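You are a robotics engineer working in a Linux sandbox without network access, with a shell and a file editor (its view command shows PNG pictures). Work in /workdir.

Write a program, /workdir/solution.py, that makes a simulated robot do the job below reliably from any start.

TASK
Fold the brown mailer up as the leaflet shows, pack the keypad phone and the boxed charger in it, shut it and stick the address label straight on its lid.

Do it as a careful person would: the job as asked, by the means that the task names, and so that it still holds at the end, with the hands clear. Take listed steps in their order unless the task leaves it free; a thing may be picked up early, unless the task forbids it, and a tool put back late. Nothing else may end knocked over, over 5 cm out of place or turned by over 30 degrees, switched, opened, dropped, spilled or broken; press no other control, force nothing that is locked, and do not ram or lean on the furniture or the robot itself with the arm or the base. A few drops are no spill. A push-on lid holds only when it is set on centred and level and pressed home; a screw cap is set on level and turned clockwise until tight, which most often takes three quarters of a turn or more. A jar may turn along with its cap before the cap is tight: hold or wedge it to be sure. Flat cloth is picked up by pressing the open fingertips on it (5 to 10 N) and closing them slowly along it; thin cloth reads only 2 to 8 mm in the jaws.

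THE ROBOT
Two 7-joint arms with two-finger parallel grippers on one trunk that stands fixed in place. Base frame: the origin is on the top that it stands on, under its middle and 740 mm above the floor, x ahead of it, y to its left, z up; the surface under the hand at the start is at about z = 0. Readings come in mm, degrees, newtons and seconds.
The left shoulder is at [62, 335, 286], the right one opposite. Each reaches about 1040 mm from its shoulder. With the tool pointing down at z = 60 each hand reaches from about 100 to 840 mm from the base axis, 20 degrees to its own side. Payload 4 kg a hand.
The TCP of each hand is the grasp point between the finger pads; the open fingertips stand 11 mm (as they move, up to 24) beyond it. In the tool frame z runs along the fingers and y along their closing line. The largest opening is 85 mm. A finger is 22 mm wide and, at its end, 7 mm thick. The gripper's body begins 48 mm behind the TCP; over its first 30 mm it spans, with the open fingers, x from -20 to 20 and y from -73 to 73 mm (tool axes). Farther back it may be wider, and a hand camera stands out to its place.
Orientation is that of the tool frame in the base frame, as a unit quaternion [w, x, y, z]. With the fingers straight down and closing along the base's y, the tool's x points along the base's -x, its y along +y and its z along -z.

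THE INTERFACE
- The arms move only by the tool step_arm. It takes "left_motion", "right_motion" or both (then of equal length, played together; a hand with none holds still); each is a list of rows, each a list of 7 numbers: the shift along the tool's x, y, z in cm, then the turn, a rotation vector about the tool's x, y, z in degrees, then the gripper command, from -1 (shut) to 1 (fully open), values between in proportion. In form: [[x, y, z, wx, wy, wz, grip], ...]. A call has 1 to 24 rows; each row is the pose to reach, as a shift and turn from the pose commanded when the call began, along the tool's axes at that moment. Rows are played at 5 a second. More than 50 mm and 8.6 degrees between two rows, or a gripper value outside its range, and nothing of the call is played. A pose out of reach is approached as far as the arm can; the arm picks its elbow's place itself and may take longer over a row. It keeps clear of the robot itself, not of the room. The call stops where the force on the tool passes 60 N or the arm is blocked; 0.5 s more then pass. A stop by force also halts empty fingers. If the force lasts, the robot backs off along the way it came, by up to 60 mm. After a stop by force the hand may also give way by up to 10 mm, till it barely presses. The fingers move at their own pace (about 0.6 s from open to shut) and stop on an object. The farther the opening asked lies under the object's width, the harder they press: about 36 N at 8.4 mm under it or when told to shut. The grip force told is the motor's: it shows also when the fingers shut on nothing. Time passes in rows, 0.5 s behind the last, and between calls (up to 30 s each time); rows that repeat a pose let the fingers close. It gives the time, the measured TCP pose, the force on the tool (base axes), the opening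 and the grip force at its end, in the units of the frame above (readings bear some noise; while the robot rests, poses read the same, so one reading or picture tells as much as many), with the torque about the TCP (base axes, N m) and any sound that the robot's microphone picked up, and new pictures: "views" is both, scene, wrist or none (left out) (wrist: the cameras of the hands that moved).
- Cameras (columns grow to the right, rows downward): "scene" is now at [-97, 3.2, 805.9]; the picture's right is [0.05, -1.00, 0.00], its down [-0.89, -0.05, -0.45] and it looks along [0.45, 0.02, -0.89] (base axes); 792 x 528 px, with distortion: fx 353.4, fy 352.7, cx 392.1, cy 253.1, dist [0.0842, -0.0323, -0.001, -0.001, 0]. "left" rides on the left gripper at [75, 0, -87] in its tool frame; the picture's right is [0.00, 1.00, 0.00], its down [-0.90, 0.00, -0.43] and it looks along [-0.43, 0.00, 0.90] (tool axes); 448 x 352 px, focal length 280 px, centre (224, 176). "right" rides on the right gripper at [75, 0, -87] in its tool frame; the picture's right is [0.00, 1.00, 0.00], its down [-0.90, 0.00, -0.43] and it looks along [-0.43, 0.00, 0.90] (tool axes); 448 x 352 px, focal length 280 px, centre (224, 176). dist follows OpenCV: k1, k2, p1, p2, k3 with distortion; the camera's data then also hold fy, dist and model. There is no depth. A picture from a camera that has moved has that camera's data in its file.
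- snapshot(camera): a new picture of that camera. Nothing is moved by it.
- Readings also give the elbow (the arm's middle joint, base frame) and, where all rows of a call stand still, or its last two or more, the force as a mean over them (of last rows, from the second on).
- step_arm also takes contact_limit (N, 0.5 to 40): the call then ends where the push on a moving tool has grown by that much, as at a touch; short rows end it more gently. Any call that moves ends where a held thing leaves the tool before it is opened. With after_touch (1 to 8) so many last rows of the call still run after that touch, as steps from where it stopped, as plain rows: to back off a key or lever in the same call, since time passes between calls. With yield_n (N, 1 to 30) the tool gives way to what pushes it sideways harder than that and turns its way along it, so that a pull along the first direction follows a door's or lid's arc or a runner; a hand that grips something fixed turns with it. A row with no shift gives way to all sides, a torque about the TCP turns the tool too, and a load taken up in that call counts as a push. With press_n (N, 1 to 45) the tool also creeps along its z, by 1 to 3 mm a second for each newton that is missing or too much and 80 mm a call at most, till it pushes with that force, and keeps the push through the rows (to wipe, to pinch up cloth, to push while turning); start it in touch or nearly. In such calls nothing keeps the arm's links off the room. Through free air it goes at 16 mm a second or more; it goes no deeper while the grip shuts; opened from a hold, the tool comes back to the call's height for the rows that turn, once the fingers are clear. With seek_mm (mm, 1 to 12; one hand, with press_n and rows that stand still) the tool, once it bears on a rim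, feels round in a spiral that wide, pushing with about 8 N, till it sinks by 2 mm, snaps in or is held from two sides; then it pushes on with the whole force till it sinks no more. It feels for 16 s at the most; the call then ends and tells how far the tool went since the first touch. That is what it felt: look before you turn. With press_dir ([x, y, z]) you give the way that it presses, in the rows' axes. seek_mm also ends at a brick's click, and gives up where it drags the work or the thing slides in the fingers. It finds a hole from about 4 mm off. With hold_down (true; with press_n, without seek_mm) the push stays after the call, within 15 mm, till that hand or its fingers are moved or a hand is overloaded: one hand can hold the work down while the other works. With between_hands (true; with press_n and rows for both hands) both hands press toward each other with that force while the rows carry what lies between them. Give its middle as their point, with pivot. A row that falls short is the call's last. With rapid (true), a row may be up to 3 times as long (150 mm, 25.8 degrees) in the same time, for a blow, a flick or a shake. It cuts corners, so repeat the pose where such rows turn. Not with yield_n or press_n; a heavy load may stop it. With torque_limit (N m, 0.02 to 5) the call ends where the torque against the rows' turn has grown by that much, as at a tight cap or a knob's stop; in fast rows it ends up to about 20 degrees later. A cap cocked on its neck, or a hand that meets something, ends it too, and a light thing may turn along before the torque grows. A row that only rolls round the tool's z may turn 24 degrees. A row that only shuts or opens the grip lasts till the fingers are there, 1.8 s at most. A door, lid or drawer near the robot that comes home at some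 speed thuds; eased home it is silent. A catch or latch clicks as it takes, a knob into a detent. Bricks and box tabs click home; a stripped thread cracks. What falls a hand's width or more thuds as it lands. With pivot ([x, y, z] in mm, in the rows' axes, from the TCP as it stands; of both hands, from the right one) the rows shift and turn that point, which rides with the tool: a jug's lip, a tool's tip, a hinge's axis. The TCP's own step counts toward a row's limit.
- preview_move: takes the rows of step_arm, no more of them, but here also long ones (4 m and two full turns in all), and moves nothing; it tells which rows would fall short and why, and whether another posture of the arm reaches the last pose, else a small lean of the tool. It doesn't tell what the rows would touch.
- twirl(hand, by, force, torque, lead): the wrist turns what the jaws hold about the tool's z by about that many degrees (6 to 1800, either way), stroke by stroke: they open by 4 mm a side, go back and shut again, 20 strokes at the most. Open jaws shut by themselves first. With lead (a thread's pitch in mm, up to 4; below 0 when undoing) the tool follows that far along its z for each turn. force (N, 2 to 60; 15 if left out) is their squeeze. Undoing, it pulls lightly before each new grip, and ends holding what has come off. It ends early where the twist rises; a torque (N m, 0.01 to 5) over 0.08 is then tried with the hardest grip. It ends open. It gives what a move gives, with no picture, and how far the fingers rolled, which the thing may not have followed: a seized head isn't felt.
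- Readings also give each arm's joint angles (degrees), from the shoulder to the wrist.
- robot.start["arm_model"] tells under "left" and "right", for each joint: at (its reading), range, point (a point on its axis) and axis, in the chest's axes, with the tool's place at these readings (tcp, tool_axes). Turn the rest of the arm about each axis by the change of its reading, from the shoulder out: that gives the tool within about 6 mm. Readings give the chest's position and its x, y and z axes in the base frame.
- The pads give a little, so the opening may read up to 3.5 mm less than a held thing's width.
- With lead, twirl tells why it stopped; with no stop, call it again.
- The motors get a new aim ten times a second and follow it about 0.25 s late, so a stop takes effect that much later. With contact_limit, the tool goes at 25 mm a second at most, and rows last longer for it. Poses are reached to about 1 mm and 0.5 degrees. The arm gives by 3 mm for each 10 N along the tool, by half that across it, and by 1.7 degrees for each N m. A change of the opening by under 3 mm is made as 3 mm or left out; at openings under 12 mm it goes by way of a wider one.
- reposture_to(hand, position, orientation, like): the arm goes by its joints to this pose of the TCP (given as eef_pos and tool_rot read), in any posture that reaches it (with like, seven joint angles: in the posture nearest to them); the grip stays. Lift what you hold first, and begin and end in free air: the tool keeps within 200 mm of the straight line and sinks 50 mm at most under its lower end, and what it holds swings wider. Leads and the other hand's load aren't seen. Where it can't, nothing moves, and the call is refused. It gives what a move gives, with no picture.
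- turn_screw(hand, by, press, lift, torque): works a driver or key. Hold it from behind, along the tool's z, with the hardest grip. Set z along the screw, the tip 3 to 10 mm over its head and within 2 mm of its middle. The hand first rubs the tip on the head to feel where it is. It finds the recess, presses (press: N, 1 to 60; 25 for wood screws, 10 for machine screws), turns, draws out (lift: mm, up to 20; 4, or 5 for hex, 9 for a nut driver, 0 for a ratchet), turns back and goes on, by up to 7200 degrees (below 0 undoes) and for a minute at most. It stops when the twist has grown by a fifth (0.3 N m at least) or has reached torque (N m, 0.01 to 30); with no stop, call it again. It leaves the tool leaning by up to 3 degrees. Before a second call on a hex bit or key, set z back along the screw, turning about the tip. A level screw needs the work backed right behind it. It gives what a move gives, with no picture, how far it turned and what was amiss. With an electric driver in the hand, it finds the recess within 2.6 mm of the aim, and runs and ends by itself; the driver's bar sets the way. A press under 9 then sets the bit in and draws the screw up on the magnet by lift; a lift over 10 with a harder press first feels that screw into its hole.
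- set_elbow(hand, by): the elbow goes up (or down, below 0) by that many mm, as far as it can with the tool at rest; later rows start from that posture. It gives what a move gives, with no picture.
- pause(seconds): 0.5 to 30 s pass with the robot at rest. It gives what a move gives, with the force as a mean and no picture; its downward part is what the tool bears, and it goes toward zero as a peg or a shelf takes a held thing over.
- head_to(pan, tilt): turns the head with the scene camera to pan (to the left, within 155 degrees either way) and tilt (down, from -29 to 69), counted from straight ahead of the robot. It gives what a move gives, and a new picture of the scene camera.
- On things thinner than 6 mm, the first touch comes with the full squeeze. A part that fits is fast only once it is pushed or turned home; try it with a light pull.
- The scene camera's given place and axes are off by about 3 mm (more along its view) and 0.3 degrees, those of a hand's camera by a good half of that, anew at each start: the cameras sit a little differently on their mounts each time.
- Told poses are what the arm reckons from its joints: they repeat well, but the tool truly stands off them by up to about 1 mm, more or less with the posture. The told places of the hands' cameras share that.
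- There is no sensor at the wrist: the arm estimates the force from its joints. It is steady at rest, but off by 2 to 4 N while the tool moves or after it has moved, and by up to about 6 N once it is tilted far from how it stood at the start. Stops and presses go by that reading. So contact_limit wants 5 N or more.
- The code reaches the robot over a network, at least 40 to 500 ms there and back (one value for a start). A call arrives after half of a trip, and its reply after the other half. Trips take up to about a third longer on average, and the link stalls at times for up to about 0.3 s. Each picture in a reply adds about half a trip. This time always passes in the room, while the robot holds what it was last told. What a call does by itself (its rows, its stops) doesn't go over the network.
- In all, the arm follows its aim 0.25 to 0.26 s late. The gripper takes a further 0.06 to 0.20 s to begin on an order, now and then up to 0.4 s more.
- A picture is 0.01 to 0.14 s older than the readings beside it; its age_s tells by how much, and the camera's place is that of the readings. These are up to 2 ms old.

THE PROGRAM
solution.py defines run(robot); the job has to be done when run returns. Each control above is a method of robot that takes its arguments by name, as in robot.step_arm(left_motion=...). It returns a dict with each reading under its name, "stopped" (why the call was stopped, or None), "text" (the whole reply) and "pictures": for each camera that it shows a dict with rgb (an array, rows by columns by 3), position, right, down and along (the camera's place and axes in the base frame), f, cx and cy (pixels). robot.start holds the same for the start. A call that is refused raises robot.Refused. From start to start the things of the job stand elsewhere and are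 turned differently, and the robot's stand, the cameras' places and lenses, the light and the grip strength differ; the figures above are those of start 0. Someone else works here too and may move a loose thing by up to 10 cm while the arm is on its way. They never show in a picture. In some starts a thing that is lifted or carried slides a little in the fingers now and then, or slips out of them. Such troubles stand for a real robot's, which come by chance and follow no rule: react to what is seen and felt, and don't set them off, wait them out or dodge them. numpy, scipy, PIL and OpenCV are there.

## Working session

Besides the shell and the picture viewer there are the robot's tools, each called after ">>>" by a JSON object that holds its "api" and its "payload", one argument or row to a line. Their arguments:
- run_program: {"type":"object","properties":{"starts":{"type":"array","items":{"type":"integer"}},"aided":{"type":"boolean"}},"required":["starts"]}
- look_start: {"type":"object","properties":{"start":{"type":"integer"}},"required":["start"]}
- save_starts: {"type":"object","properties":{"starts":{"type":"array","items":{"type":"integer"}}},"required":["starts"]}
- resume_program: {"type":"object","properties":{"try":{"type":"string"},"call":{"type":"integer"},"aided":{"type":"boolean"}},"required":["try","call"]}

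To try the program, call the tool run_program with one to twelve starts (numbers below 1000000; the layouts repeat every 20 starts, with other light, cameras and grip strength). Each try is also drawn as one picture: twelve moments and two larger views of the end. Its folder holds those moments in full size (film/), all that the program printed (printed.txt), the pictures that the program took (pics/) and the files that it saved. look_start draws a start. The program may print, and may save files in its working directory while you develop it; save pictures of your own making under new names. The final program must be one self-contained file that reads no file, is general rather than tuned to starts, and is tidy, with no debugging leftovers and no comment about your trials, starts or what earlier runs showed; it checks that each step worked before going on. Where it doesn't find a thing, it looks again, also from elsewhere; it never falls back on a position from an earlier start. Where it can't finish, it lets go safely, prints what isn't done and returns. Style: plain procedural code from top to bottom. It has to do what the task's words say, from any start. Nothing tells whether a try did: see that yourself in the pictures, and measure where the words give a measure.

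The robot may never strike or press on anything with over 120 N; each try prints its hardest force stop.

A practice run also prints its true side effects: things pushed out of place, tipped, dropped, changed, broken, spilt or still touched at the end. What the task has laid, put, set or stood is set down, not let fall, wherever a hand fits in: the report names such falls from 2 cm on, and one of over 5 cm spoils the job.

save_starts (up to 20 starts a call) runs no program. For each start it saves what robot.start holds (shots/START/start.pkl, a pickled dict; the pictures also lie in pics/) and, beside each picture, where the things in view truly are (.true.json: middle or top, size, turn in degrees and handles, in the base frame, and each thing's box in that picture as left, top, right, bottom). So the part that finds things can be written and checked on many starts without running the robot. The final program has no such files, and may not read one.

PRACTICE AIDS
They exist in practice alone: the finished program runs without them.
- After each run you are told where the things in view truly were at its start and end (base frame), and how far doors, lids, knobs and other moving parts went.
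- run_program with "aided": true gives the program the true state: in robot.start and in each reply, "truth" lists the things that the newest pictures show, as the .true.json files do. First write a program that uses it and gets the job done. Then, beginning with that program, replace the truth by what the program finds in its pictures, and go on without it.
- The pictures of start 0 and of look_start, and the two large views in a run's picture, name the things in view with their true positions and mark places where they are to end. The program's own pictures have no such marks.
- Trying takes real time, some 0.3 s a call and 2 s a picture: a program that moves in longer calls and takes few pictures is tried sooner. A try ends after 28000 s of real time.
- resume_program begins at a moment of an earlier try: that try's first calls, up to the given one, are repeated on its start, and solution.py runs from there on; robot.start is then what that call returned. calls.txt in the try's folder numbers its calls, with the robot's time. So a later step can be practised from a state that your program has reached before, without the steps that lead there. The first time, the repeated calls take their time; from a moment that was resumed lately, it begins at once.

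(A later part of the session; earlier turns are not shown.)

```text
truly, at the end (base frame, mm): address label middle [399.0, 6.0, 64.0], turned 91.0 degrees; brown mailer left wall top middle [400.0, -97.0, 65.0], turned to 86.9 degrees (shut 90.0, open 0.0); brown mailer right wall top middle [396.0, 93.0, 65.0], turned to 87.8 degrees (shut 90.0, open 0.0); brown mailer left outer wall middle [400.0, -100.0, 33.0], turned to 89.6 degrees (shut 90.0, open 0.0); brown mailer left lid wing middle [399.0, -86.0, 39.0], turned to 95.5 degrees (shut 90.0, open 0.0); brown mailer right outer wall middle [396.0, 97.0, 33.0], turned to 89.6 degrees (shut 90.0, open 0.0); brown mailer left inner wall middle [400.0, -93.0, 34.0], turned to 92.4 degrees (shut 90.0, open 0.0); brown mailer right inner wall middle [396.0, 90.0, 34.0], turned to 91.6 degrees (shut 90.0, open 0.0); label feeder middle [274.0, -391.0, 38.0], turned -70.0 degrees; brown mailer lid middle [398.0, -2.0, 62.0], turned to 91.2 degrees (shut 90.0, open 0.0); brown mailer back wall middle [345.0, -3.0, 33.0], turned to 91.2 degrees (shut 90.0, open 0.0); brown mailer tuck flap middle [450.0, -1.0, 32.0], turned to 88.4 degrees (shut 90.0, open 0.0); brown mailer front wall middle [453.0, -1.0, 33.0], turned to 89.2 degrees (shut 90.0, open 0.0); leaflet middle [642.0, 308.0, 133.0], turned -91.0 degrees
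truly, parts that move: brown mailer left wall top turns from 90 (shut) to 0 (open) degrees: 0 at the start, 0 to 92 on the way, 86.9 at the end; brown mailer left inner wall turns from 90 (shut) to 0 (open) degrees: 0 at the start, 0 to 102.2 on the way, 92.4 at the end; brown mailer left outer wall turns from 90 (shut) to 0 (open) degrees: -0 at the start, -0 to 90.4 on the way, 89.6 at the end; brown mailer left front ear turns from 90 (shut) to 0 (open) degrees: -0 at the start, -6.4 to 156.5 on the way, 89.5 at the end; brown mailer left back ear turns from 90 (shut) to 0 (open) degrees: 0 at the start, -51.2 to 156.1 on the way, 89.5 at the end; brown mailer front wall turns from 90 (shut) to 0 (open) degrees: 0 at the start, 0 to 138 on the way, 89.2 at the end; brown mailer left lid wing turns from 90 (shut) to 0 (open) degrees: 0 at the start, 0 to 164.5 on the way, 95.5 at the end; brown mailer back wall turns from 90 (shut) to 0 (open) degrees: -0 at the start, -0.1 to 154.1 on the way, 91.2 at the end
Done.

start 288: the program ran to its end; ended at 1096 s after 542 calls; force stops 0; side effects: none; picture: runs/065_start288/film.png
truly, at the start (base frame, mm): brown mailer middle [434.0, 13.0, 2.0], turned 87.0 degrees; keypad phone middle [169.0, 229.0, 8.0], turned 85.0 degrees; brown mailer inside top [430.0, 14.0, 3.0], turned 87.0 degrees; boxed charger middle [396.0, 405.0, 12.0], turned 147.0 degrees; address label middle [288.0, -317.0, 75.0], turned -65.0 degrees; leaflet middle [622.0, 394.0, 133.0], turned -90.0 degrees; brown mailer right inner wall middle [443.0, 212.0, 2.0], turned to 0.0 degrees (shut 90.0, open 0.0); brown mailer right wall top middle [441.0, 178.0, 2.0], turned to 0.0 degrees (shut 90.0, open 0.0); brown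 mailer right outer wall middle [440.0, 143.0, 2.0], turned to -0.0 degrees (shut 90.0, open 0.0); brown mailer right front ear middle [523.0, 128.0, 2.0], turned to -0.0 degrees (shut 90.0, open 0.0); brown mailer left back ear middle [344.0, -101.0, 2.0], turned to 0.0 degrees (shut 90.0, open 0.0); brown mailer right back ear middle [355.0, 136.0, 2.0], turned to 0.0 degrees (shut 90.0, open 0.0); brown mailer back wall middle [348.0, 17.0, 2.0], turned to -0.0 degrees (shut 90.0, open 0.0); brown mailer left outer wall middle [428.0, -116.0, 2.0], turned to -0.0 degrees (shut 90.0, open 0.0); brown mailer left wall top middle [426.0, -151.0, 2.0], turned to 0.0 degrees (shut 90.0, open 0.0); brown mailer left lid wing middle [259.0, -89.0, 2.0], turned to 0.0 degrees (shut 90.0, open 0.0)
truly, at the end (base frame, mm): address label middle [412.0, 19.0, 64.0], turned -89.0 degrees; brown mailer right wall top middle [411.0, 104.0, 65.0], turned to 88.6 degrees (shut 90.0, open 0.0); label feeder middle [322.0, -302.0, 38.0], turned -65.0 degrees; brown mailer left wall top middle [415.0, -86.0, 65.0], turned to 88.8 degrees (shut 90.0, open 0.0); brown mailer right outer wall middle [411.0, 108.0, 33.0], turned to 89.6 degrees (shut 90.0, open 0.0); brown mailer right lid wing middle [410.0, 93.0, 39.0], turned to 98.5 degrees (shut 90.0, open 0.0); brown mailer right inner wall middle [411.0, 101.0, 34.0], turned to 90.7 degrees (shut 90.0, open 0.0); brown mailer left outer wall middle [415.0, -89.0, 33.0], turned to 89.6 degrees (shut 90.0, open 0.0); brown mailer left lid wing middle [413.0, -76.0, 39.0], turned to 95.3 degrees (shut 90.0, open 0.0); brown mailer left inner wall middle [415.0, -82.0, 34.0], turned to 90.5 degrees (shut 90.0, open 0.0); brown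 mailer lid middle [413.0, 9.0, 62.0], turned to 91.2 degrees (shut 90.0, open 0.0); brown mailer back wall middle [360.0, 8.0, 33.0], turned to 91.2 degrees (shut 90.0, open 0.0); brown mailer tuck flap middle [464.0, 10.0, 32.0], turned to 88.4 degrees (shut 90.0, open 0.0); brown mailer front wall middle [467.0, 10.0, 33.0], turned to 89.2 degrees (shut 90.0, open 0.0); leaflet middle [622.0, 394.0, 133.0], turned -90.0 degrees
truly, parts that move: brown mailer right inner wall turns from 90 (shut) to 0 (open) degrees: 0 at the start, 0 to 109.1 on the way, 90.7 at the end; brown mailer right wall top turns from 90 (shut) to 0 (open) degrees: 0 at the start, -0.7 to 94 on the way, 88.6 at the end; brown mailer right outer wall turns from 90 (shut) to 0 (open) degrees: -0 at the start, -0 to 90.5 on the way, 89.6 at the end; brown mailer right front ear turns from 90 (shut) to 0 (open) degrees: -0 at the start, -5.4 to 162.1 on the way, 89.6 at the end; brown mailer left back ear turns from 90 (shut) to 0 (open) degrees: 0 at the start, -20.1 to 157.3 on the way, 89.5 at the end; brown mailer right back ear turns from 90 (shut) to 0 (open) degrees: 0 at the start, -43.3 to 160 on the way, 89.5 at the end; brown mailer back wall turns from 90 (shut) to 0 (open) degrees: -0 at the start, -0.1 to 152 on the way, 91.2 at the end; brown mailer left outer wall turns from 90 (shut) to 0 (open) degrees: -0 at the start, -0 to 90.4 on the way, 89.6 at the end
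Trying again: the mailer is not where it was
Done.

start 291: the program ran to its end; ended at 1048 s after 568 calls; force stops 0; side effects: none; picture: runs/065_start291/film.png
truly, at the start (base frame, mm): brown mailer middle [255.0, -46.0, 2.0], turned 162.0 degrees; keypad phone middle [199.0, 303.0, 8.0], turned -58.0 degrees; brown mailer inside top [254.0, -50.0, 3.0], turned 162.0 degrees; boxed charger middle [375.0, 196.0, 12.0], turned 139.0 degrees; address label middle [432.0, -353.0, 75.0], turned -67.0 degrees; leaflet middle [617.0, 264.0, 133.0], turned -90.0 degrees; label feeder middle [466.0, -339.0, 38.0], turned -67.0 degrees; brown mailer left front ear middle [393.0, -1.0, 2.0], turned to -0.0 degrees (shut 90.0, open 0.0); brown mailer front wall middle [280.0, 35.0, 2.0], turned to 0.0 degrees (shut 90.0, open 0.0); brown mailer left inner wall middle [445.0, -106.0, 2.0], turned to 0.0 degrees (shut 90.0, open 0.0); brown mailer left outer wall middle [379.0, -85.0, 2.0], turned to -0.0 degrees (shut 90.0, open 0.0); brown mailer left wall top middle [412.0, -95.0, 2.0], turned to 0.0 degrees (shut 90.0, open 0.0); brown mailer left back ear middle [343.0, -162.0, 2.0], turned to 0.0 degrees (shut 90.0, open 0.0); brown mailer left lid wing middle [309.0, -241.0, 2.0], turned to 0.0 degrees (shut 90.0, open 0.0); brown mailer right front ear middle [167.0, 70.0, 2.0], turned to -0.0 degrees (shut 90.0, open 0.0); brown mailer back wall middle [229.0, -127.0, 2.0], turned to -0.0 degrees (shut 90.0, open 0.0)
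truly, at the end (base frame, mm): address label middle [397.0, 9.0, 64.0], turned 90.0 degrees; brown mailer left wall top middle [396.0, -96.0, 65.0], turned to 88.8 degrees (shut 90.0, open 0.0); brown mailer right wall top middle [398.0, 95.0, 65.0], turned to 89.5 degrees (shut 90.0, open 0.0); brown mailer left outer wall middle [396.0, -99.0, 33.0], turned to 89.6 degrees (shut 90.0, open 0.0); brown mailer right outer wall middle [398.0, 98.0, 33.0], turned to 89.6 degrees (shut 90.0, open 0.0); brown mailer left lid wing middle [395.0, -85.0, 40.0], turned to 95.1 degrees (shut 90.0, open 0.0); brown mailer left inner wall middle [396.0, -92.0, 34.0], turned to 90.6 degrees (shut 90.0, open 0.0); brown mailer right inner wall middle [398.0, 91.0, 34.0], turned to 89.9 degrees (shut 90.0, open 0.0); label feeder middle [466.0, -339.0, 38.0], turned -67.0 degrees; brown mailer lid middle [397.0, 0.0, 63.0], turned to 90.8 degrees (shut 90.0, open 0.0); leaflet middle [617.0, 264.0, 133.0], turned -90.0 degrees; brown mailer back wall middle [344.0, 0.0, 33.0], turned to 91.2 degrees (shut 90.0, open 0.0); brown mailer tuck flap middle [448.0, -1.0, 33.0], turned to 88.9 degrees (shut 90.0, open 0.0); brown mailer front wall middle [451.0, -1.0, 33.0], turned to 89.2 degrees (shut 90.0, open 0.0)
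truly, parts that move: brown mailer left front ear turns from 90 (shut) to 0 (open) degrees: -0 at the start, -9.8 to 159.9 on the way, 89.5 at the end; brown mailer front wall turns from 90 (shut) to 0 (open) degrees: 0 at the start, 0 to 139.6 on the way, 89.2 at the end; brown mailer left inner wall turns from 90 (shut) to 0 (open) degrees: 0 at the start, 0 to 102.9 on the way, 90.6 at the end; brown mailer left outer wall turns from 90 (shut) to 0 (open) degrees: -0 at the start, -0 to 90.4 on the way, 89.6 at the end; brown mailer left wall top turns from 90 (shut) to 0 (open) degrees: 0 at the start, 0 to 93.9 on the way, 88.8 at the end; brown mailer left back ear turns from 90 (shut) to 0 (open) degrees: 0 at the start, -27.7 to 160.2 on the way, 89.5 at the end; brown mailer left lid wing turns from 90 (shut) to 0 (open) degrees: 0 at the start, 0 to 165.7 on the way, 95.1 at the end; brown mailer right front ear turns from 90 (shut) to 0 (open) degrees: -0 at the start, -9.8 to 158.9 on the way, 89.5 at the end
Done.

start 284: the program ran to its end; ended at 999 s after 561 calls; force stops 0; side effects: none; picture: runs/065_start284/film.png
truly, at the start (base frame, mm): brown mailer middle [258.0, 10.0, 2.0], turned -80.0 degrees; keypad phone middle [281.0, 338.0, 8.0], turned 35.0 degrees; brown mailer inside top [262.0, 11.0, 3.0], turned -80.0 degrees; boxed charger middle [425.0, 373.0, 12.0], turned 54.0 degrees; address label middle [351.0, -319.0, 75.0], turned -78.0 degrees; leaflet middle [641.0, 415.0, 133.0], turned -90.0 degrees; brown mailer right back ear middle [360.0, -93.0, 2.0], turned to 0.0 degrees (shut 90.0, open 0.0); brown mailer right lid wing middle [443.0, -71.0, 2.0], turned to 0.0 degrees (shut 90.0, open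 0.0); brown mailer back wall middle [342.0, 24.0, 2.0], turned to -0.0 degrees (shut 90.0, open 0.0); brown mailer right outer wall middle [279.0, -118.0, 2.0], turned to -0.0 degrees (shut 90.0, open 0.0); brown mailer right wall top middle [285.0, -153.0, 2.0], turned to 0.0 degrees (shut 90.0, open 0.0); brown mailer lid middle [425.0, 38.0, 2.0], turned to -0.0 degrees (shut 90.0, open 0.0); brown mailer left lid wing middle [407.0, 147.0, 2.0], turned to 0.0 degrees (shut 90.0, open 0.0); brown mailer right inner wall middle [291.0, -186.0, 2.0], turned to 0.0 degrees (shut 90.0, open 0.0); brown mailer tuck flap middle [504.0, 51.0, 2.0], turned to -0.0 degrees (shut 90.0, open 0.0); brown mailer right front ear middle [194.0, -121.0, 2.0], turned to -0.0 degrees (shut 90.0, open 0.0)
truly, at the end (base frame, mm): address label middle [429.0, 7.0, 65.0], turned -89.0 degrees; label feeder middle [387.0, -311.0, 38.0], turned -78.0 degrees; brown mailer left wall top middle [431.0, -96.0, 65.0], turned to 85.4 degrees (shut 90.0, open 0.0); brown mailer right wall top middle [426.0, 94.0, 65.0], turned to 89.3 degrees (shut 90.0, open 0.0); brown mailer left outer wall middle [431.0, -99.0, 33.0], turned to 89.6 degrees (shut 90.0, open 0.0); brown mailer right outer wall middle [426.0, 98.0, 33.0], turned to 89.6 degrees (shut 90.0, open 0.0); brown mailer left lid wing middle [430.0, -86.0, 40.0], turned to 95.3 degrees (shut 90.0, open 0.0); brown mailer right lid wing middle [426.0, 82.0, 40.0], turned to 99.3 degrees (shut 90.0, open 0.0); brown mailer left inner wall middle [431.0, -92.0, 34.0], turned to 93.9 degrees (shut 90.0, open 0.0); brown mailer right inner wall middle [426.0, 91.0, 34.0], turned to 90.0 degrees (shut 90.0, open 0.0); brown mailer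 lid middle [429.0, -1.0, 63.0], turned to 90.6 degrees (shut 90.0, open 0.0); brown mailer back wall middle [376.0, -2.0, 33.0], turned to 91.2 degrees (shut 90.0, open 0.0); brown mailer tuck flap middle [480.0, 1.0, 33.0], turned to 89.0 degrees (shut 90.0, open 0.0); brown mailer front wall middle [483.0, 1.0, 33.0], turned to 89.2 degrees (shut 90.0, open 0.0); leaflet middle [641.0, 415.0, 133.0], turned -90.0 degrees
truly, parts that move: brown mailer right back ear turns from 90 (shut) to 0 (open) degrees: 0 at the start, -44.6 to 164.8 on the way, 89.5 at the end; brown mailer right lid wing turns from 90 (shut) to 0 (open) degrees: 0 at the start, 0 to 171.6 on the way, 99.3 at the end; brown mailer back wall turns from 90 (shut) to 0 (open) degrees: -0 at the start, -0.1 to 152.3 on the way, 91.2 at the end; brown mailer right outer wall turns from 90 (shut) to 0 (open) degrees: -0 at the start, -0 to 90.5 on the way, 89.6 at the end; brown mailer right wall top turns from 90 (shut) to 0 (open) degrees: 0 at the start, -0.8 to 94 on the way, 89.3 at the end; brown mailer lid turns from 90 (shut) to 0 (open) degrees: -0 at the start, -53.1 to 91.5 on the way, 90.6 at the end; brown mailer left lid wing turns from 90 (shut) to 0 (open) degrees: 0 at the start, 0 to 164.3 on the way, 95.3 at the end; brown mailer right inner wall turns from 90 (shut) to 0 (open) degrees: 0 at the start, 0 to 109.8 on the way, 90 at the end
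Trying again: the fingers did not close on the charger
Done.
```

```bash
cd /workdir; c(){ sed -E 's/\[ +/[/g; s/\.( |\])/\1/g; s/  +/ /g' | cut -c1-${1:-150}; }; echo 247; sed -n '/STEP 5/,$p' runs/065_start247/log.txt | grep -E '^(!!|L|T|m[0-9]+ (roll_side|lock_side|withdraw|pinch|fold_side))' | sed -n '/raise_side/,$p' | c 170 | head -44
```

```text
247
L240 raise_side [337 255 101] err[-0.9 0.8 -0.4] 225:14 V0.83 A0.96 FW91 TF82 BW80 RBE-14 LBE90 LFE90 LOW38
m246 roll_side t427 R[-250 -7 35] F[1 1 -3] w0.0 e42
m247 roll_side t429 R~[-249 -8 35] F[-1 2 -3] w0.0 e4
m248 roll_side t430 R[-187 -9 72] F[-1 1 -0] w0.0 e2
m249 roll_side t432 R[-115 -14 107] F[0 2 -0] w20.1 e17
m250 roll_side t433 R[-93 -16 103] F[-1 2 0] w62.1 e24
m251 roll_side t435 R[-78 -15 74] F[0 0 3] w62.1 e23
m252 roll_side t436 R[-83 -14 60] F[2 2 2] w59.7 e23
m253 roll_side t440 R[-90 -12 25] F[3 1 8] w22.5 e24
m254 roll_side t441 R[-91 -12 25] F[5 1 6] w21.3 e24
T255 roll g23.0 FW90 BW88 RBE-16 LFE89 LOW89 LWT90 LIW74 err[-0.9 0.8 0.6]
m256 roll_side t442 R[-91 -12 25] F[5 1 7] w21.3 e24
T257 roll g22.5 FW90 BW88 RBE-16 LFE89 LOW89 LWT89 LIW75 err[-0.9 0.8 0.6]
m258 roll_side t444
m259 roll_side t445 R[-91 -12 25] F[4 1 8] w20.7 e24
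T260 roll g22.1 FW90 BW88 RBE-16 LFE89 LOW89 LWT88 LIW77 err[-0.9 0.8 0.6]
m261 roll_side t447
m262 roll_side t448 R[-91 -12 25] F[3 1 8] w20.4 e24
T263 roll g21.0 FW90 BW88 RBE-16 LFE89 LOW89 LWT87 LIW78 err[-0.9 0.8 0.6]
m264 roll_side t450
m265 roll_side t451 R[-91 -12 26] F[3 1 9] w20.1 e24
T266 roll g20.1 FW90 BW88 RBE-16 LFE89 LOW89 LWT86 LIW80 err[-0.9 0.8 0.6]
m267 roll_side t453
m268 roll_side t454 R[-92 -9 16] F[4 -0 2] w26.4 e24
m269 roll_side t455 R[-95 -17 85] F[-0 3 1] w25.5 e22
m270 lock_side t456 R[-130 -9 89] F[3 -1 1] w17.7 e40
m271 lock_side t458 R[-165 -0 94] F[0 2 0] w9.6 e70
m272 lock_side t460 R~[-165 0 94] F[1 2 -1] w9.6 e6
m273 lock_side t461 R[-200 8 100] F[2 -0 -1] w0.0 e9
L276 lock_side [343 230 100] err[4.9 -24.1 0.2] 162:51 V-0.35 V0.00 V0.95 V0.88 A0.93 FW92 TF82 BW86 RBE-13 LBE90 LFE90 LOW91/50 LWT82/53 LIW98/46
!! Trying again: the front wall slid in the fingers
m277 withdraw t463 R[-174 8 100] F[2 -1 -1] w0.0 e9
m278 withdraw t466 R[-175 28 173] F[-0 2 -2] w0.0 e3
m279 withdraw t466 L[56 -51 20] F[-0 2 2] w16.8 e31
m280 withdraw t468 L[82 -51 91] F[-0 1 -0] w16.8 e4
L288 recover [333 257 102] err[-2.3 1.7 -0.2] 217:59 A0.91 FW80 TF81 BW85 RBE-16 LBE90 LFE90 LOW91/50 LWT82/52 LIW98/46
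L295 fold_side [335 256 102] err[-0.2 0.6 -0 ] 175:94 A0.93 FW81 TF81 BW84 RBE-16 LBE90 LFE90 LOW89/50 LWT82/52 LIW98/46
m296 pinch t493 L[32 -54 30] F[0 1 1] w38.1 e33
m297 pinch t494 L[32 -54 28] F[0 1 1] w2.7 e32
m298 fold_side t495 L[32 -54 28] F[1 3 26] w3.3 e32
L301 fold_side [340 231 102] err[4.3 -24 -0.5] 155:51 A0.93 FW92 TF81 BW83 RBE-16 LBE90 LFE90 LOW90/50 LWT82/52 LIW98/46
m307 lock_side t506 R[-125 2 102] F[0 2 -2] w0.0 e16
m308 lock_side t508 R[-95 -15 73] F[3 1 0] w0.0 e16
m309 lock_side t510 R[-95 -15 61] F[-2 2 15] w0.0 e15
```

```bash
cd /workdir; c(){ sed -E 's/\[ +/[/g; s/\.( |\])/\1/g; s/  +/ /g' | cut -c1-${1:-150}; }; echo 296; sed -n '/STEP 5/,$p' runs/065_start296/log.txt | grep -E '^(!!|L|T|m[0-9]+ (roll_side))' | sed -n '/fold_ear/,$p' | c 175 | head -42
```

```text
296
L192 fold_ear [515 -121 90] err[0 -0.2 0 ] 229:5 V1.00 A0.96 FW91 TF83 BW83 RBE-21 LBE-23 LFE90
L205 fold_ear [515 -121 89] err[0 0.4 -0.6] 251:5 V0.97 A0.97 FW91 TF82 BW82 RBE-21 LBE90 LFE90
L220 raise_side [516 -121 90] err[-0.5 0.4 -0.4] 218:13 V0.83 A0.96 FW90 TF82 BW82 RBE-21 LBE90 LFE90 LOW38
m225 roll_side t474 R[-249 -8 35] F[-1 0 -2] w0.0 e27
m226 roll_side t477 R[-92 -16 103] F[-1 -0 1] w61.9 e8
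m227 roll_side t478 R[-76 -14 74] F[-1 -2 2] w61.6 e8
m228 roll_side t480 R[-82 -14 61] F[1 1 4] w59.2 e7
m229 roll_side t483 R[-90 -12 24] F[3 -1 10] w23.6 e7
m230 roll_side t484 R[-90 -12 24] F[7 -1 10] w22.9 e7
T231 roll g20.3 FW90 BW88 RBE-22 LFE89 LOW89 LWT94 LIW68 err[-0.5 0.4 -0.4]
m232 roll_side t485 R[-90 -12 24] F[7 -1 9] w22.9 e6
T233 roll g19.7 FW90 BW88 RBE-22 LFE89 LOW89 LWT94 LIW69 err[-0.5 1.4 -0.4]
m234 roll_side t488
m235 roll_side t489 R[-90 -12 24] F[6 -1 9] w22.0 e6
T236 roll g19.1 FW90 BW88 RBE-22 LFE89 LOW89 LWT92 LIW71 err[-0.5 1.4 -0.4]
m237 roll_side t492
m238 roll_side t493 R[-91 -12 24] F[6 -0 10] w22.0 e5
T239 roll g17.9 FW90 BW88 RBE-22 LFE89 LOW89 LWT91 LIW73 err[-0.5 1.4 -0.4]
m240 roll_side t495
m241 roll_side t496 R[-91 -12 24] F[4 -0 10] w21.6 e6
T242 roll g21.5 FW90 BW88 RBE-22 LFE89 LOW89 LWT90 LIW75 err[-0.5 1.4 -0.4]
m243 roll_side t499
m244 roll_side t500 R[-92 -9 16] F[3 -1 5] w26.8 e6
m245 roll_side t502 R[-95 -17 86] F[-1 -1 -0] w25.9 e7
L251 lock_side [516 -121 90] err[-0.5 1.2 -0.5] 158:67 V-0.52 V-0.40 V0.96 V-0.91 248:1 A0.97 FW91 TF82 BW87 RBE-21 LBE90 LFE90 LOW49 LWT46/54 LIW61/44
!! Trying again: the fold did not set
L263 recover [514 -118 92] err[-0.5 1.6 0.7] 188:29 V-1.00 V-1.00 V0.00 V-0.88 209:6 A0.95 FW80 TF82 BW87 RBE-22 LBE90 LFE90 LOW50 LWT46/54 LIW61/44
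L270 fold_side [513 -120 91] err[-0.9 0.3 0.5] 193:70 V-0.98 V-0.97 V0.11 V-0.90 273:10 A0.97 FW81 TF82 BW86 RBE-22 LBE90 LFE90 LOW50 LWT46/54 LIW61/44
L276 fold_side [514 -120 91] err[-0.3 1.2 0.3] 160:66 V-0.97 V-0.97 V0.00 V-0.93 248:1 A0.97 FW91 TF81 BW85 RBE-22 LBE90 LFE90 LOW49 LWT46/54 LIW61/43
m281 roll_side t562 R[-75 -14 62] F[1 -2 0] w66.1 e6
m282 roll_side t565 R[-82 -14 32] F[11 -3 9] w59.6 e4
m283 roll_side t566 R[-84 -13 31] F[14 -4 7] w59.6 e4
T284 roll g18.9 FW90 BW87 RBE-22 LFE89 LOW82 LWT5 LIW119 err[-0.3 5.2 0.3]
m285 roll_side t567 R[-84 -13 31] F[13 -3 7] w59.2 e5
T286 roll g18.7 FW90 BW87 RBE-22 LFE89 LOW82 LWT5 LIW120 err[-0.3 5.2 0.3]
m287 roll_side t570
m288 roll_side t571 R[-84 -13 29] F[13 -4 4] w58.3 e4
T289 roll g16.0 FW90 BW87 RBE-22 LFE89 LOW83 LWT6 LIW120 err[-0.3 6.2 0.3]
m290 roll_side t573
m291 roll_side t574 R[-84 -13 28] F[13 -4 4] w58.0 e5
T292 roll g16.2 FW90 BW87 RBE-22 LFE89 LOW83 LWT7 LIW120 err[-0.3 6.2 0.3]
m293 roll_side t577
```

```bash
cd /workdir && cat dev/p0_head.py dev/p1_geom.py dev/p2_move.py
```

```text
"""Fold a mailer from its flat blank, pack a phone and a charger in it, shut it and label it.

Lengths are in mm and angles in degrees. A pose is (position, rotation matrix, opening). A spot is (x, y, yaw) on
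the table. In the mailer's frame u runs along its front wall and v toward its lid; a side is the sign of u.
"""
from contextlib import suppress
from itertools import permutations, product

import cv2
import numpy as np
from scipy.sparse import csr_array
from scipy.sparse.csgraph import dijkstra
from scipy.spatial.transform import Rotation

UP = np.array([0.0, 0.0, 1.0])
HANDS = {"left": 1, "right": -1}
OTHER = {"left": "right", "right": "left"}
SIZES = {"phone": (112, 47, 16), "charger": (74, 44, 24)}

state = {}


class Trouble(Exception):
    """A step did not go as it should."""


def check(condition, complaint):
    if not condition:
        raise Trouble(complaint)


# ------------------------------------------------------------------ geometry

def vec(*values):
    return np.array(values, float)


def unit(v):
    return np.asarray(v, float) / np.linalg.norm(v)


def cos_sin(degrees):
    return np.cos(np.radians(degrees)), np.sin(np.radians(degrees))


def wrap(degrees, period=360):
    return (degrees + period / 2) % period - period / 2


def turn(axis, degrees):
    cross = np.cross(np.eye(3), unit(axis))
    c, s = cos_sin(degrees)
    return np.eye(3) + np.multiply.outer(s, cross) + np.multiply.outer(1 - c, cross @ cross)


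def yawed(degrees):
    return turn(UP, degrees)


def angle_between(a, b):
    return np.degrees(Rotation.from_matrix(a.T @ b).magnitude())


def placed(spot, points):
    """Points given in the frame of a spot (x, y, yaw), in the base frame."""
    return np.asarray(points, float) @ yawed(spot[2]).T + [spot[0], spot[1], 0]


def within(spot, points):
    """Points given in the base frame, in the frame of a spot."""
    return (np.asarray(points, float) - [spot[0], spot[1], 0]) @ yawed(spot[2])


def grid(centre, extent, step):
    xs, ys = np.meshgrid(*(centre[i] + np.arange(-extent[i], extent[i] + 1.0, step) for i in (0, 1)))
    return np.c_[xs.ravel(), ys.ravel(), 0 * xs.ravel()]


def tool(camera, lean_u=0, lean_v=0):
    """Fingers down, the camera toward an azimuth, the hand's body leaned toward +u and +v."""
    lean = Rotation.from_rotvec(np.radians([-lean_v, lean_u, 0])).as_matrix()
    return lean @ yawed(camera) @ np.diag([1.0, -1.0, -1.0])


def reach(width):
    """How far the fingertips stand beyond the TCP."""
    return np.sqrt(57.5 ** 2 - (width / 2 - 5.7) ** 2) - 33.3


def tips(point, R, width=0, y=0):
    """The pose that puts the fingertips' plane, at y along the closing line, on a point."""
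    return np.asarray(point, float) - R @ vec(0, y, reach(width)), R, width


def on(spot, pose):
    return placed(spot, pose[0]), yawed(spot[2]) @ pose[1], pose[2]


def shifted(pose, by):
    return pose[0] + by, pose[1], pose[2]


def raised(pose, z):
    return shifted(pose, UP * max(0, z - pose[0][2]))


def opened(pose, width):
    return pose[0], pose[1], width


def swung(pose, point, axis, degrees):
    """A pose turned about an axis through a point."""
    T = turn(axis, degrees)
    return point + T @ (pose[0] - point), T @ pose[1], pose[2]


def blend(a, b, t):
    spin = Rotation.from_matrix(a[1].T @ b[1]).as_rotvec()
    return a[0] + (b[0] - a[0]) * t, a[1] @ Rotation.from_rotvec(spin * t).as_matrix(), a[2] + (b[2] - a[2]) * t


def stacked(poses, axis=0):
    return [np.expand_dims(np.array(part), axis) for part in zip(*poses)]


# ------------------------------------------------------- arms and obstacles

SHOULDER = vec(60, 330, 286)
UPPER_ARM, FOREARM, HAND = 421, 314, 310
LINK_RADII = 52, 55, 68, 76, 68, 55, 52, 52
HAND_BALLS = np.array([[0, 0, 10, 12], [0, 0, -10, 16], [0, 16, -32, 20], [0, -16, -32, 20], [0, 42, -66, 26],
                       [0, -42, -66, 26], [0, 0, -100, 42], [0, 0, -150, 45], [0, 0, -200, 47], [0, 0, -255, 47],
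                       [0, 0, -310, 55], [75, 0, -95, 28], [45, 0, -185, 38]], float)


def posture(hand, p, R):
    """Joint angles, elbow and wrist with the elbow straight up; p and R may be stacks of poses."""
    mirror = vec(1, HANDS[hand], 1)
    p, R = p * mirror, R * np.outer(mirror, mirror)
    span = p - R[..., 2] * HAND - SHOULDER
    length = np.clip(np.linalg.norm(span, axis=-1), 120, UPPER_ARM + FOREARM - 1)
    heading = np.degrees(np.arctan2(span[..., 1], span[..., 0]))
    bend = np.degrees(np.arccos((length ** 2 - UPPER_ARM ** 2 - FOREARM ** 2) / (2 * UPPER_ARM * FOREARM)))
    pitch = np.degrees(np.arctan2(np.hypot(span[..., 0], span[..., 1]), span[..., 2])
                       - np.arccos((UPPER_ARM ** 2 + length ** 2 - FOREARM ** 2) / (2 * UPPER_ARM * length)))
    W = np.swapaxes(yawed(heading) @ turn([0, 1, 0], pitch + bend), -1, -2) @ R @ yawed(180)
    wrist = np.degrees([np.arctan2(W[..., 1, 2], W[..., 0, 2]), np.arccos(np.clip(W[..., 2, 2], -1, 1)),
                        np.arctan2(W[..., 2, 1], -W[..., 2, 0])])
    elbow = SHOULDER + (yawed(heading) @ turn([0, 1, 0], pitch))[..., 2] * UPPER_ARM
    return np.stack([-heading, pitch, 0 * pitch, bend, *wrist], -1), elbow * mirror, (SHOULDER + span) * mirror


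def pose_of(hand, q):
    """The poses for stacked joint angles with the elbow straight up."""
    mirror = vec(1, HANDS[hand], 1)
    upper = yawed(-q[..., 0]) @ turn([0, 1, 0], q[..., 1])
    fore = upper @ turn([0, 1, 0], q[..., 3])
    R = fore @ yawed(q[..., 4]) @ turn([0, 1, 0], q[..., 5]) @ yawed(q[..., 6] + 180)
    p = SHOULDER + upper[..., 2] * UPPER_ARM + fore[..., 2] * FOREARM + R[..., 2] * HAND
    return p * mirror, R * np.outer(mirror, mirror)


def body(hand, pose):
    """Balls (centres, radii) that cover an arm, and its margin to the joints' ends in about mm."""
    p, R = pose[:2]
    q, elbow, wrist = posture(hand, p, R)
    shoulder = SHOULDER * [1, HANDS[hand], 1]
    links = [shoulder + (elbow - shoulder) * t for t in (0.4, 0.6, 0.8, 1)]
    links += [elbow + (wrist - elbow) * t for t in (0.2, 0.4, 0.6, 0.8)]
    balls = p[..., None, :] + HAND_BALLS[:, :3] @ np.swapaxes(R, -1, -2)
    margin = np.min([6 * (144 - q[..., 3]), 724 - np.linalg.norm(wrist - shoulder, axis=-1), 3 * (q[..., 5] - 12),
                     3 * (114 - q[..., 5]), 2 * (150 - abs(q[..., 4])), 3 * (165 - abs(q[..., 6]))], axis=0)
    return np.concatenate([balls, np.stack(links, -2)], -2), np.r_[HAND_BALLS[:, 3], LINK_RADII], margin


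def solid(spot, planes):
    """A convex obstacle from planes (nx, ny, nz, offset) given in the frame of a spot."""
    planes = np.array(planes, float)
    normals = planes[:, :3] @ yawed(spot[2]).T
    return normals, planes[:, 3] + normals @ vec(spot[0], spot[1], 0)


def block(spot, size):
    a, b = size[0] / 2, size[1] / 2
    return solid(spot, [[1, 0, 0, a], [-1, 0, 0, a], [0, 1, 0, b], [0, -1, 0, b], [0, 0, 1, size[2]]])


def distance(points, solids):
    gaps = [(points @ normals.T - offsets).max(-1) for normals, offsets in solids]
    return np.min(gaps, axis=0) if gaps else np.full(points.shape[:-1], 1e3)


def walls(mat):
    """The two walls, the leaflet in their corner and the bench's other things, from the spot of the green mat."""
    return [solid(mat, [[-1, 0, 0, -315]]), solid(mat, [[0, -1, 0, -610]]),
            solid(mat, [[-0.94, 0, 0.34, -85], [0, -1, 0, -120], [0, 0, 1, 270]]),
            solid(mat, [[-1, 0, 0, 230], [0, 1, 0, -675], [0, 0, 1, 90]])]


def furniture(feeder=True):
    """What must not be touched: the walls, the leaflet, the robot's own stand and the label's feeder."""
    solids = state["walls"] + [block((-10, 0, 0), (110, 90, 900))]
    solids += [block((60, 330 * side, 0), (96, 96, 200)) for side in (1, -1)]
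    if feeder and "label" in state:
        solids.append(block((*placed(state["label"], [0, 25, 0])[:2], state["label"][2]), (122, 144, 78)))
    return solids


def loose():
    """The names of the things that lie on the table, waiting to be packed."""
    return [name for name in SIZES if name in state and name not in state["packed"]]


def loose_solids(but=None):
    return [block(state[name], SIZES[name]) for name in loose() if name != but]


def clearance(poses, solids, only=None, joints=True):
    """The least room that arms in these poses have: to the solids, to each other and in their joints."""
    arms = [body(hand, pose) for hand, pose in poses.items()]
    gaps = [np.minimum(np.where(joints, margin, 1e3), (distance(centres, solids) - radii).min(-1))
            for hand, (centres, radii, margin) in zip(poses, arms) if only in (None, hand)]
    if len(arms) == 2:
        (a, ra, _), (b, rb, _) = arms
        gaps.append((np.linalg.norm(a[..., :, None, :] - b[..., None, :, :], axis=-1) - ra[:, None] - rb).min((-1, -2)))
    return np.min(np.broadcast_arrays(*gaps), axis=0)


def room_at(origins, yaw, outline, stances, solids):
    """The least room for an outline and for the hands' stances in its frame, at each of many origins."""
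    turning = yawed(yaw)
    gaps = [distance(origins[:, None] + outline @ turning.T, solids).min(1)]
    for stance in stances:
        gaps.append(clearance({hand: (origins + turning @ pose[0], turning @ pose[1]) for hand, pose in stance.items()}, solids))
    return np.min(gaps, axis=0)


# -------------------------------------------------------------------- motion

def call(control, **arguments):
    try:
        reply = getattr(state["robot"], control)(**arguments)
    except state["robot"].Refused as refusal:
        raise Trouble(str(refusal))
    if "left_eef_pos" in reply:
        state["reading"] = reply
    state["clicks"] += reply["text"].count("click")
    return reply


def pause(seconds):
    call("pause", seconds=seconds)


def measured(hand):
    w, x, y, z = state["reading"][hand + "_tool_rot"]
    return vec(*state["reading"][hand + "_eef_pos"]), Rotation.from_quat([x, y, z, w]).as_matrix()


def force(hand):
    return vec(*state["reading"][hand + "_force"])


def width(hand):
    return state["reading"][hand + "_width"]


def aim(hand):
    """The pose and opening that the hand was last told."""
    return state["aim"][hand]


def row(start, pose):
    shift = start[1].T @ (pose[0] - start[0]) / 10
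    spin = np.degrees(Rotation.from_matrix(start[1].T @ pose[1]).as_rotvec())
    return [*map(float, shift), *map(float, spin), float(np.clip(pose[2] / 42.5 - 1, -1, 1))]


def elbow_drift(hand):
    """How far the elbow has swung from straight up."""
    return np.linalg.norm(posture(hand, *measured(hand))[1] - state["reading"][hand + "_elbow"])


def elbow_room(hand, poses):
    return distance(posture(hand, *stacked(poses)[:2])[1], state["walls"]).min() - max(LINK_RADII)


def safe_rows(hand, poses, in_air):
    """Raise an elbow that has swung too far for its room. Tells how many rows it can then be left to itself."""
    room = elbow_room(hand, poses)
    if elbow_drift(hand) > np.clip(room / 2, 45, 75):
        call("set_elbow", hand=hand, by=80)
    swings = [3 * angle_between(poses[0][1], pose[1]) + np.linalg.norm(pose[0] - poses[0][0]) / 4 for pose in poses[1:]]
    return max(1, np.count_nonzero(np.maximum.accumulate(swings) < np.clip(room * 0.6, 30, 75 if in_air else 150)))


def straighten(hand):
    """Swing the elbow of a hand in free air back to straight up; low down, only where the hand will hardly sway."""
    twist = abs(posture(hand, *measured(hand))[0] - state["reading"][hand + "_joint angles"])[4]
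    safe = high(aim(hand))[0][2] < aim(hand)[0][2] + 1 or elbow_drift(hand) < 100 and twist < 60
    if safe and elbow_drift(hand) > np.clip(elbow_room(hand, [aim(hand)]) / 5, 18, 40):
        swing(hand, aim(hand))


def move(ways, mm=45, degrees=8, may_stop=False, **options):
    """Take each hand through its list of poses, in step with the other."""
    paths = {hand: [] for hand in ways}
    for k in range(max(map(len, ways.values()))):
        legs = {hand: ((paths[hand] or [aim(hand)])[-1], way[min(k, len(way) - 1)]) for hand, way in ways.items()}
        count = max(max(np.linalg.norm(b[0] - a[0]) / mm, angle_between(a[1], b[1]) / degrees) for a, b in legs.values())
        count = max(1, int(np.ceil(count - 1e-6)))
        for hand, (a, b) in legs.items():
            paths[hand] += [blend(a, b, (i + 1) / count) for i in range(count)]
    while any(paths.values()):
        count = min(safe_rows(hand, [aim(hand), *path[:24]], "rapid" in options) for hand, path in paths.items())
        reply = call("step_arm", **{hand + "_motion": [row(aim(hand), pose) for pose in path[:count]]
                                    for hand, path in paths.items()}, **options)
        state["aim"].update({hand: path[count - 1] for hand, path in paths.items()})
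        if reply["stopped"]:
            rest_of_way = {hand: paths.get(hand, [aim(hand)] * count) for hand in HANDS}
            state["aim"].update({hand: (*measured(hand), aim(hand)[2]) for hand in HANDS})
            if "left the tool" in reply["stopped"] and not state["load"]:
                done = int(reply["text"].split("stopped in row ")[1].split()[0]) - 1
                return move({hand: way[done:] for hand, way in rest_of_way.items()}, mm, degrees, may_stop, **options)
            return check(may_stop, reply["stopped"])
        if "out of reach" in reply["text"]:
            short = max(np.linalg.norm(measured(hand)[0] - aim(hand)[0]) for hand in paths)
            state["aim"].update({hand: (*measured(hand), aim(hand)[2]) for hand in paths})
            check(may_stop or short < (25 if "rapid" in options else 6), "a pose was out of reach")
        for hand in paths:
            del paths[hand][:count]
            if "rapid" in options:
                straighten(hand)


def fly(ways):
    move(ways, mm=75, degrees=12, rapid=True)


def swing(hand, pose):
    """Go by the joints to a pose, with the elbow up."""
    x, y, z, w = map(float, Rotation.from_matrix(pose[1]).as_quat())
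    reply = call("reposture_to", hand=hand, position=[float(v) for v in pose[0]], orientation=[w, x, y, z],
                 like=[float(v) for v in posture(hand, *pose[:2])[0]])
    state["aim"][hand] = (*(measured(hand) if reply["stopped"] else pose[:2]), aim(hand)[2])
    check(not reply["stopped"], reply["stopped"])


def ceiling():
    """The height at which the hands pass over the mailer and the feeder, with what they carry."""
    hanging = {"phone": 15, "charger": 15, "label": 60}.get(state["load"], 0)
    return max(80, mailer((0, 0, 0), state["folds"])[..., 2].max()) + 25 + hanging


def high(pose):
    lowest = ((pose[0] + HAND_BALLS[:, :3] @ pose[1].T)[:, 2] - HAND_BALLS[:, 3]).min()
    return shifted(pose, UP * max(0, ceiling() - lowest))


def azimuth(pose):
    """The side of the hand on which its camera stands."""
    return np.degrees(np.arctan2(pose[1][1, 0], pose[1][0, 0]))


def rolls_far(a, b):
    return abs(np.degrees(Rotation.from_matrix(a[1].T @ b[1]).as_rotvec()[2])) > 35


def passed(hand, a, b):
    """The poses between two others: by the joints where the tool rolls far, else in a straight line."""
    if rolls_far(a, b):
        return list(zip(*pose_of(hand, np.linspace(posture(hand, *a[:2])[0], posture(hand, *b[:2])[0], 14)[1:]), [0] * 13))
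    return [blend(a, b, t) for t in np.linspace(0, 1, 10)[1:]]


def route(hand, start, goal, other):
    """The room on the best way from one high pose to another past the other hand, and that way."""
    def room(way):
        legs = [(passed(hand, a, b), not rolls_far(a, b)) for a, b in zip([start] + way, way)]
        return min(enough, *[clearance({hand: stacked(poses), OTHER[hand]: other}, solids, hand, straight).min()
                             for poses, straight in legs], clearance({hand: way[0]}, []))

    solids = furniture() + [solid((0, 0, 0), [[0, 0, 1, ceiling() - 45]])]
    enough = min(25, clearance({hand: goal, OTHER[hand]: other}, solids, hand) - 2,
                 clearance({hand: start, OTHER[hand]: other}, solids, hand, False) - 2)
    if room([goal]) >= enough:
        return enough, [goal]
    middle = blend(start, goal, 0.5)
    vias = [high((point + UP * z, tool(camera), start[2])) for point in grid((340, 200 * HANDS[hand]), (110, 240), 110)
            for z in (230, 340) for camera in (azimuth(start), azimuth(goal), 0)]
    vias += [shifted(pose, UP * z) for z in (0, 70, 150) for pose in (middle, (goal[0], *start[1:]), (start[0], *goal[1:]))]
    via = max(vias, key=lambda via: room([via, goal]) - np.linalg.norm(via[0] - middle[0]) / 60
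              - (angle_between(start[1], via[1]) + angle_between(via[1], goal[1])) / 60)
    return max(((room(way), way) for way in ([goal], [via, goal])), key=lambda option: option[0])


def cross(hand, way):
    for pose in way:
        if rolls_far(aim(hand), pose):
            halfway = passed(hand, aim(hand), pose)[6]
            if np.linalg.norm(halfway[0] - blend(aim(hand), pose, 0.5)[0]) > 100:
                swing(hand, halfway)
            swing(hand, pose)
        else:
            fly({hand: [opened(pose, aim(hand)[2])]})


def routes(goals):
    """The order in which the hands best cross to their goals, as (room, hand, way) for each."""
    def in_order(order):
        poses, plan = {hand: aim(hand) for hand in HANDS}, []
        for hand in order:
            room, way = route(hand, poses[hand], high(goals[hand]), poses[OTHER[hand]])
            plan.append((room, hand, way))
            poses[hand] = way[-1]
        return plan

    return max(map(in_order, permutations(goals)), key=lambda plan: min(room - 2 * len(way) for room, _, way in plan))


def fly_if_apart(goals):
    ways = {hand: [goal] for hand, goal in goals.items()
            if np.linalg.norm(goal[0] - aim(hand)[0]) + angle_between(goal[1], aim(hand)[1]) + abs(goal[2] - aim(hand)[2]) > 1}
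    if ways:
        fly(ways)


def travel(goals):
    """Lift the hands, take them across one after the other and come down on the goals."""
    fly_if_apart({hand: high(aim(hand)) for hand in goals})
    plan = routes(goals)
    if len(plan) == 2 and min(plan)[0] < 5:
        make_way(plan[0][1], [goals[plan[0][1]]])
        plan = routes(goals)
    check(min(plan)[0] > -25, "there is no clear way for the arm")
    for _, hand, way in plan:
        if np.linalg.norm(way[-1][0] - aim(hand)[0]) + angle_between(way[-1][1], aim(hand)[1]) > 1:
            cross(hand, way)
    fly_if_apart(goals)


def perch(hand, near, busy=()):
    """A high waiting pose near a point, clear of the furniture, of the other hand and of its poses to come."""
    places = [(point + UP * z, tool(camera), 0) for point in grid(near, (180, 180), 45) for z in (255, 330)
              for camera in (0, azimuth(aim(hand)))]
    room = clearance({hand: stacked(places), OTHER[hand]: stacked([aim(OTHER[hand]), *busy], 1)}, furniture(), only=hand)
    cost = [np.linalg.norm(p - [*near, 255]) / 8 + (angle_between(R, tool(0)) + angle_between(R, aim(hand)[1]) / 2) / 30
            for p, R, _ in places]
    return high(places[np.argmax(np.minimum(room.min(0), 50) - cost)])


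def make_way(hand, poses):
    """Take the other hand out of the way of this one's poses to come, unless it is well clear of them."""
    other = OTHER[hand]
    busy = [*poses, *map(high, poses), *passed(hand, high(aim(hand)), high(poses[0]))]
    fly_if_apart({other: high(aim(other))})
    if clearance({other: aim(other), hand: stacked(busy)}, [], only=other).min() < 35:
        travel({other: perch(other, (330, 340 * HANDS[other]), busy)})


def rest():
    """Bring both hands to where their cameras overlook the work."""
    goals = {}
    for hand, side in HANDS.items():
        goals[hand] = perch(hand, (370, 225 * side), list(goals.values()))
    travel(goals)
```

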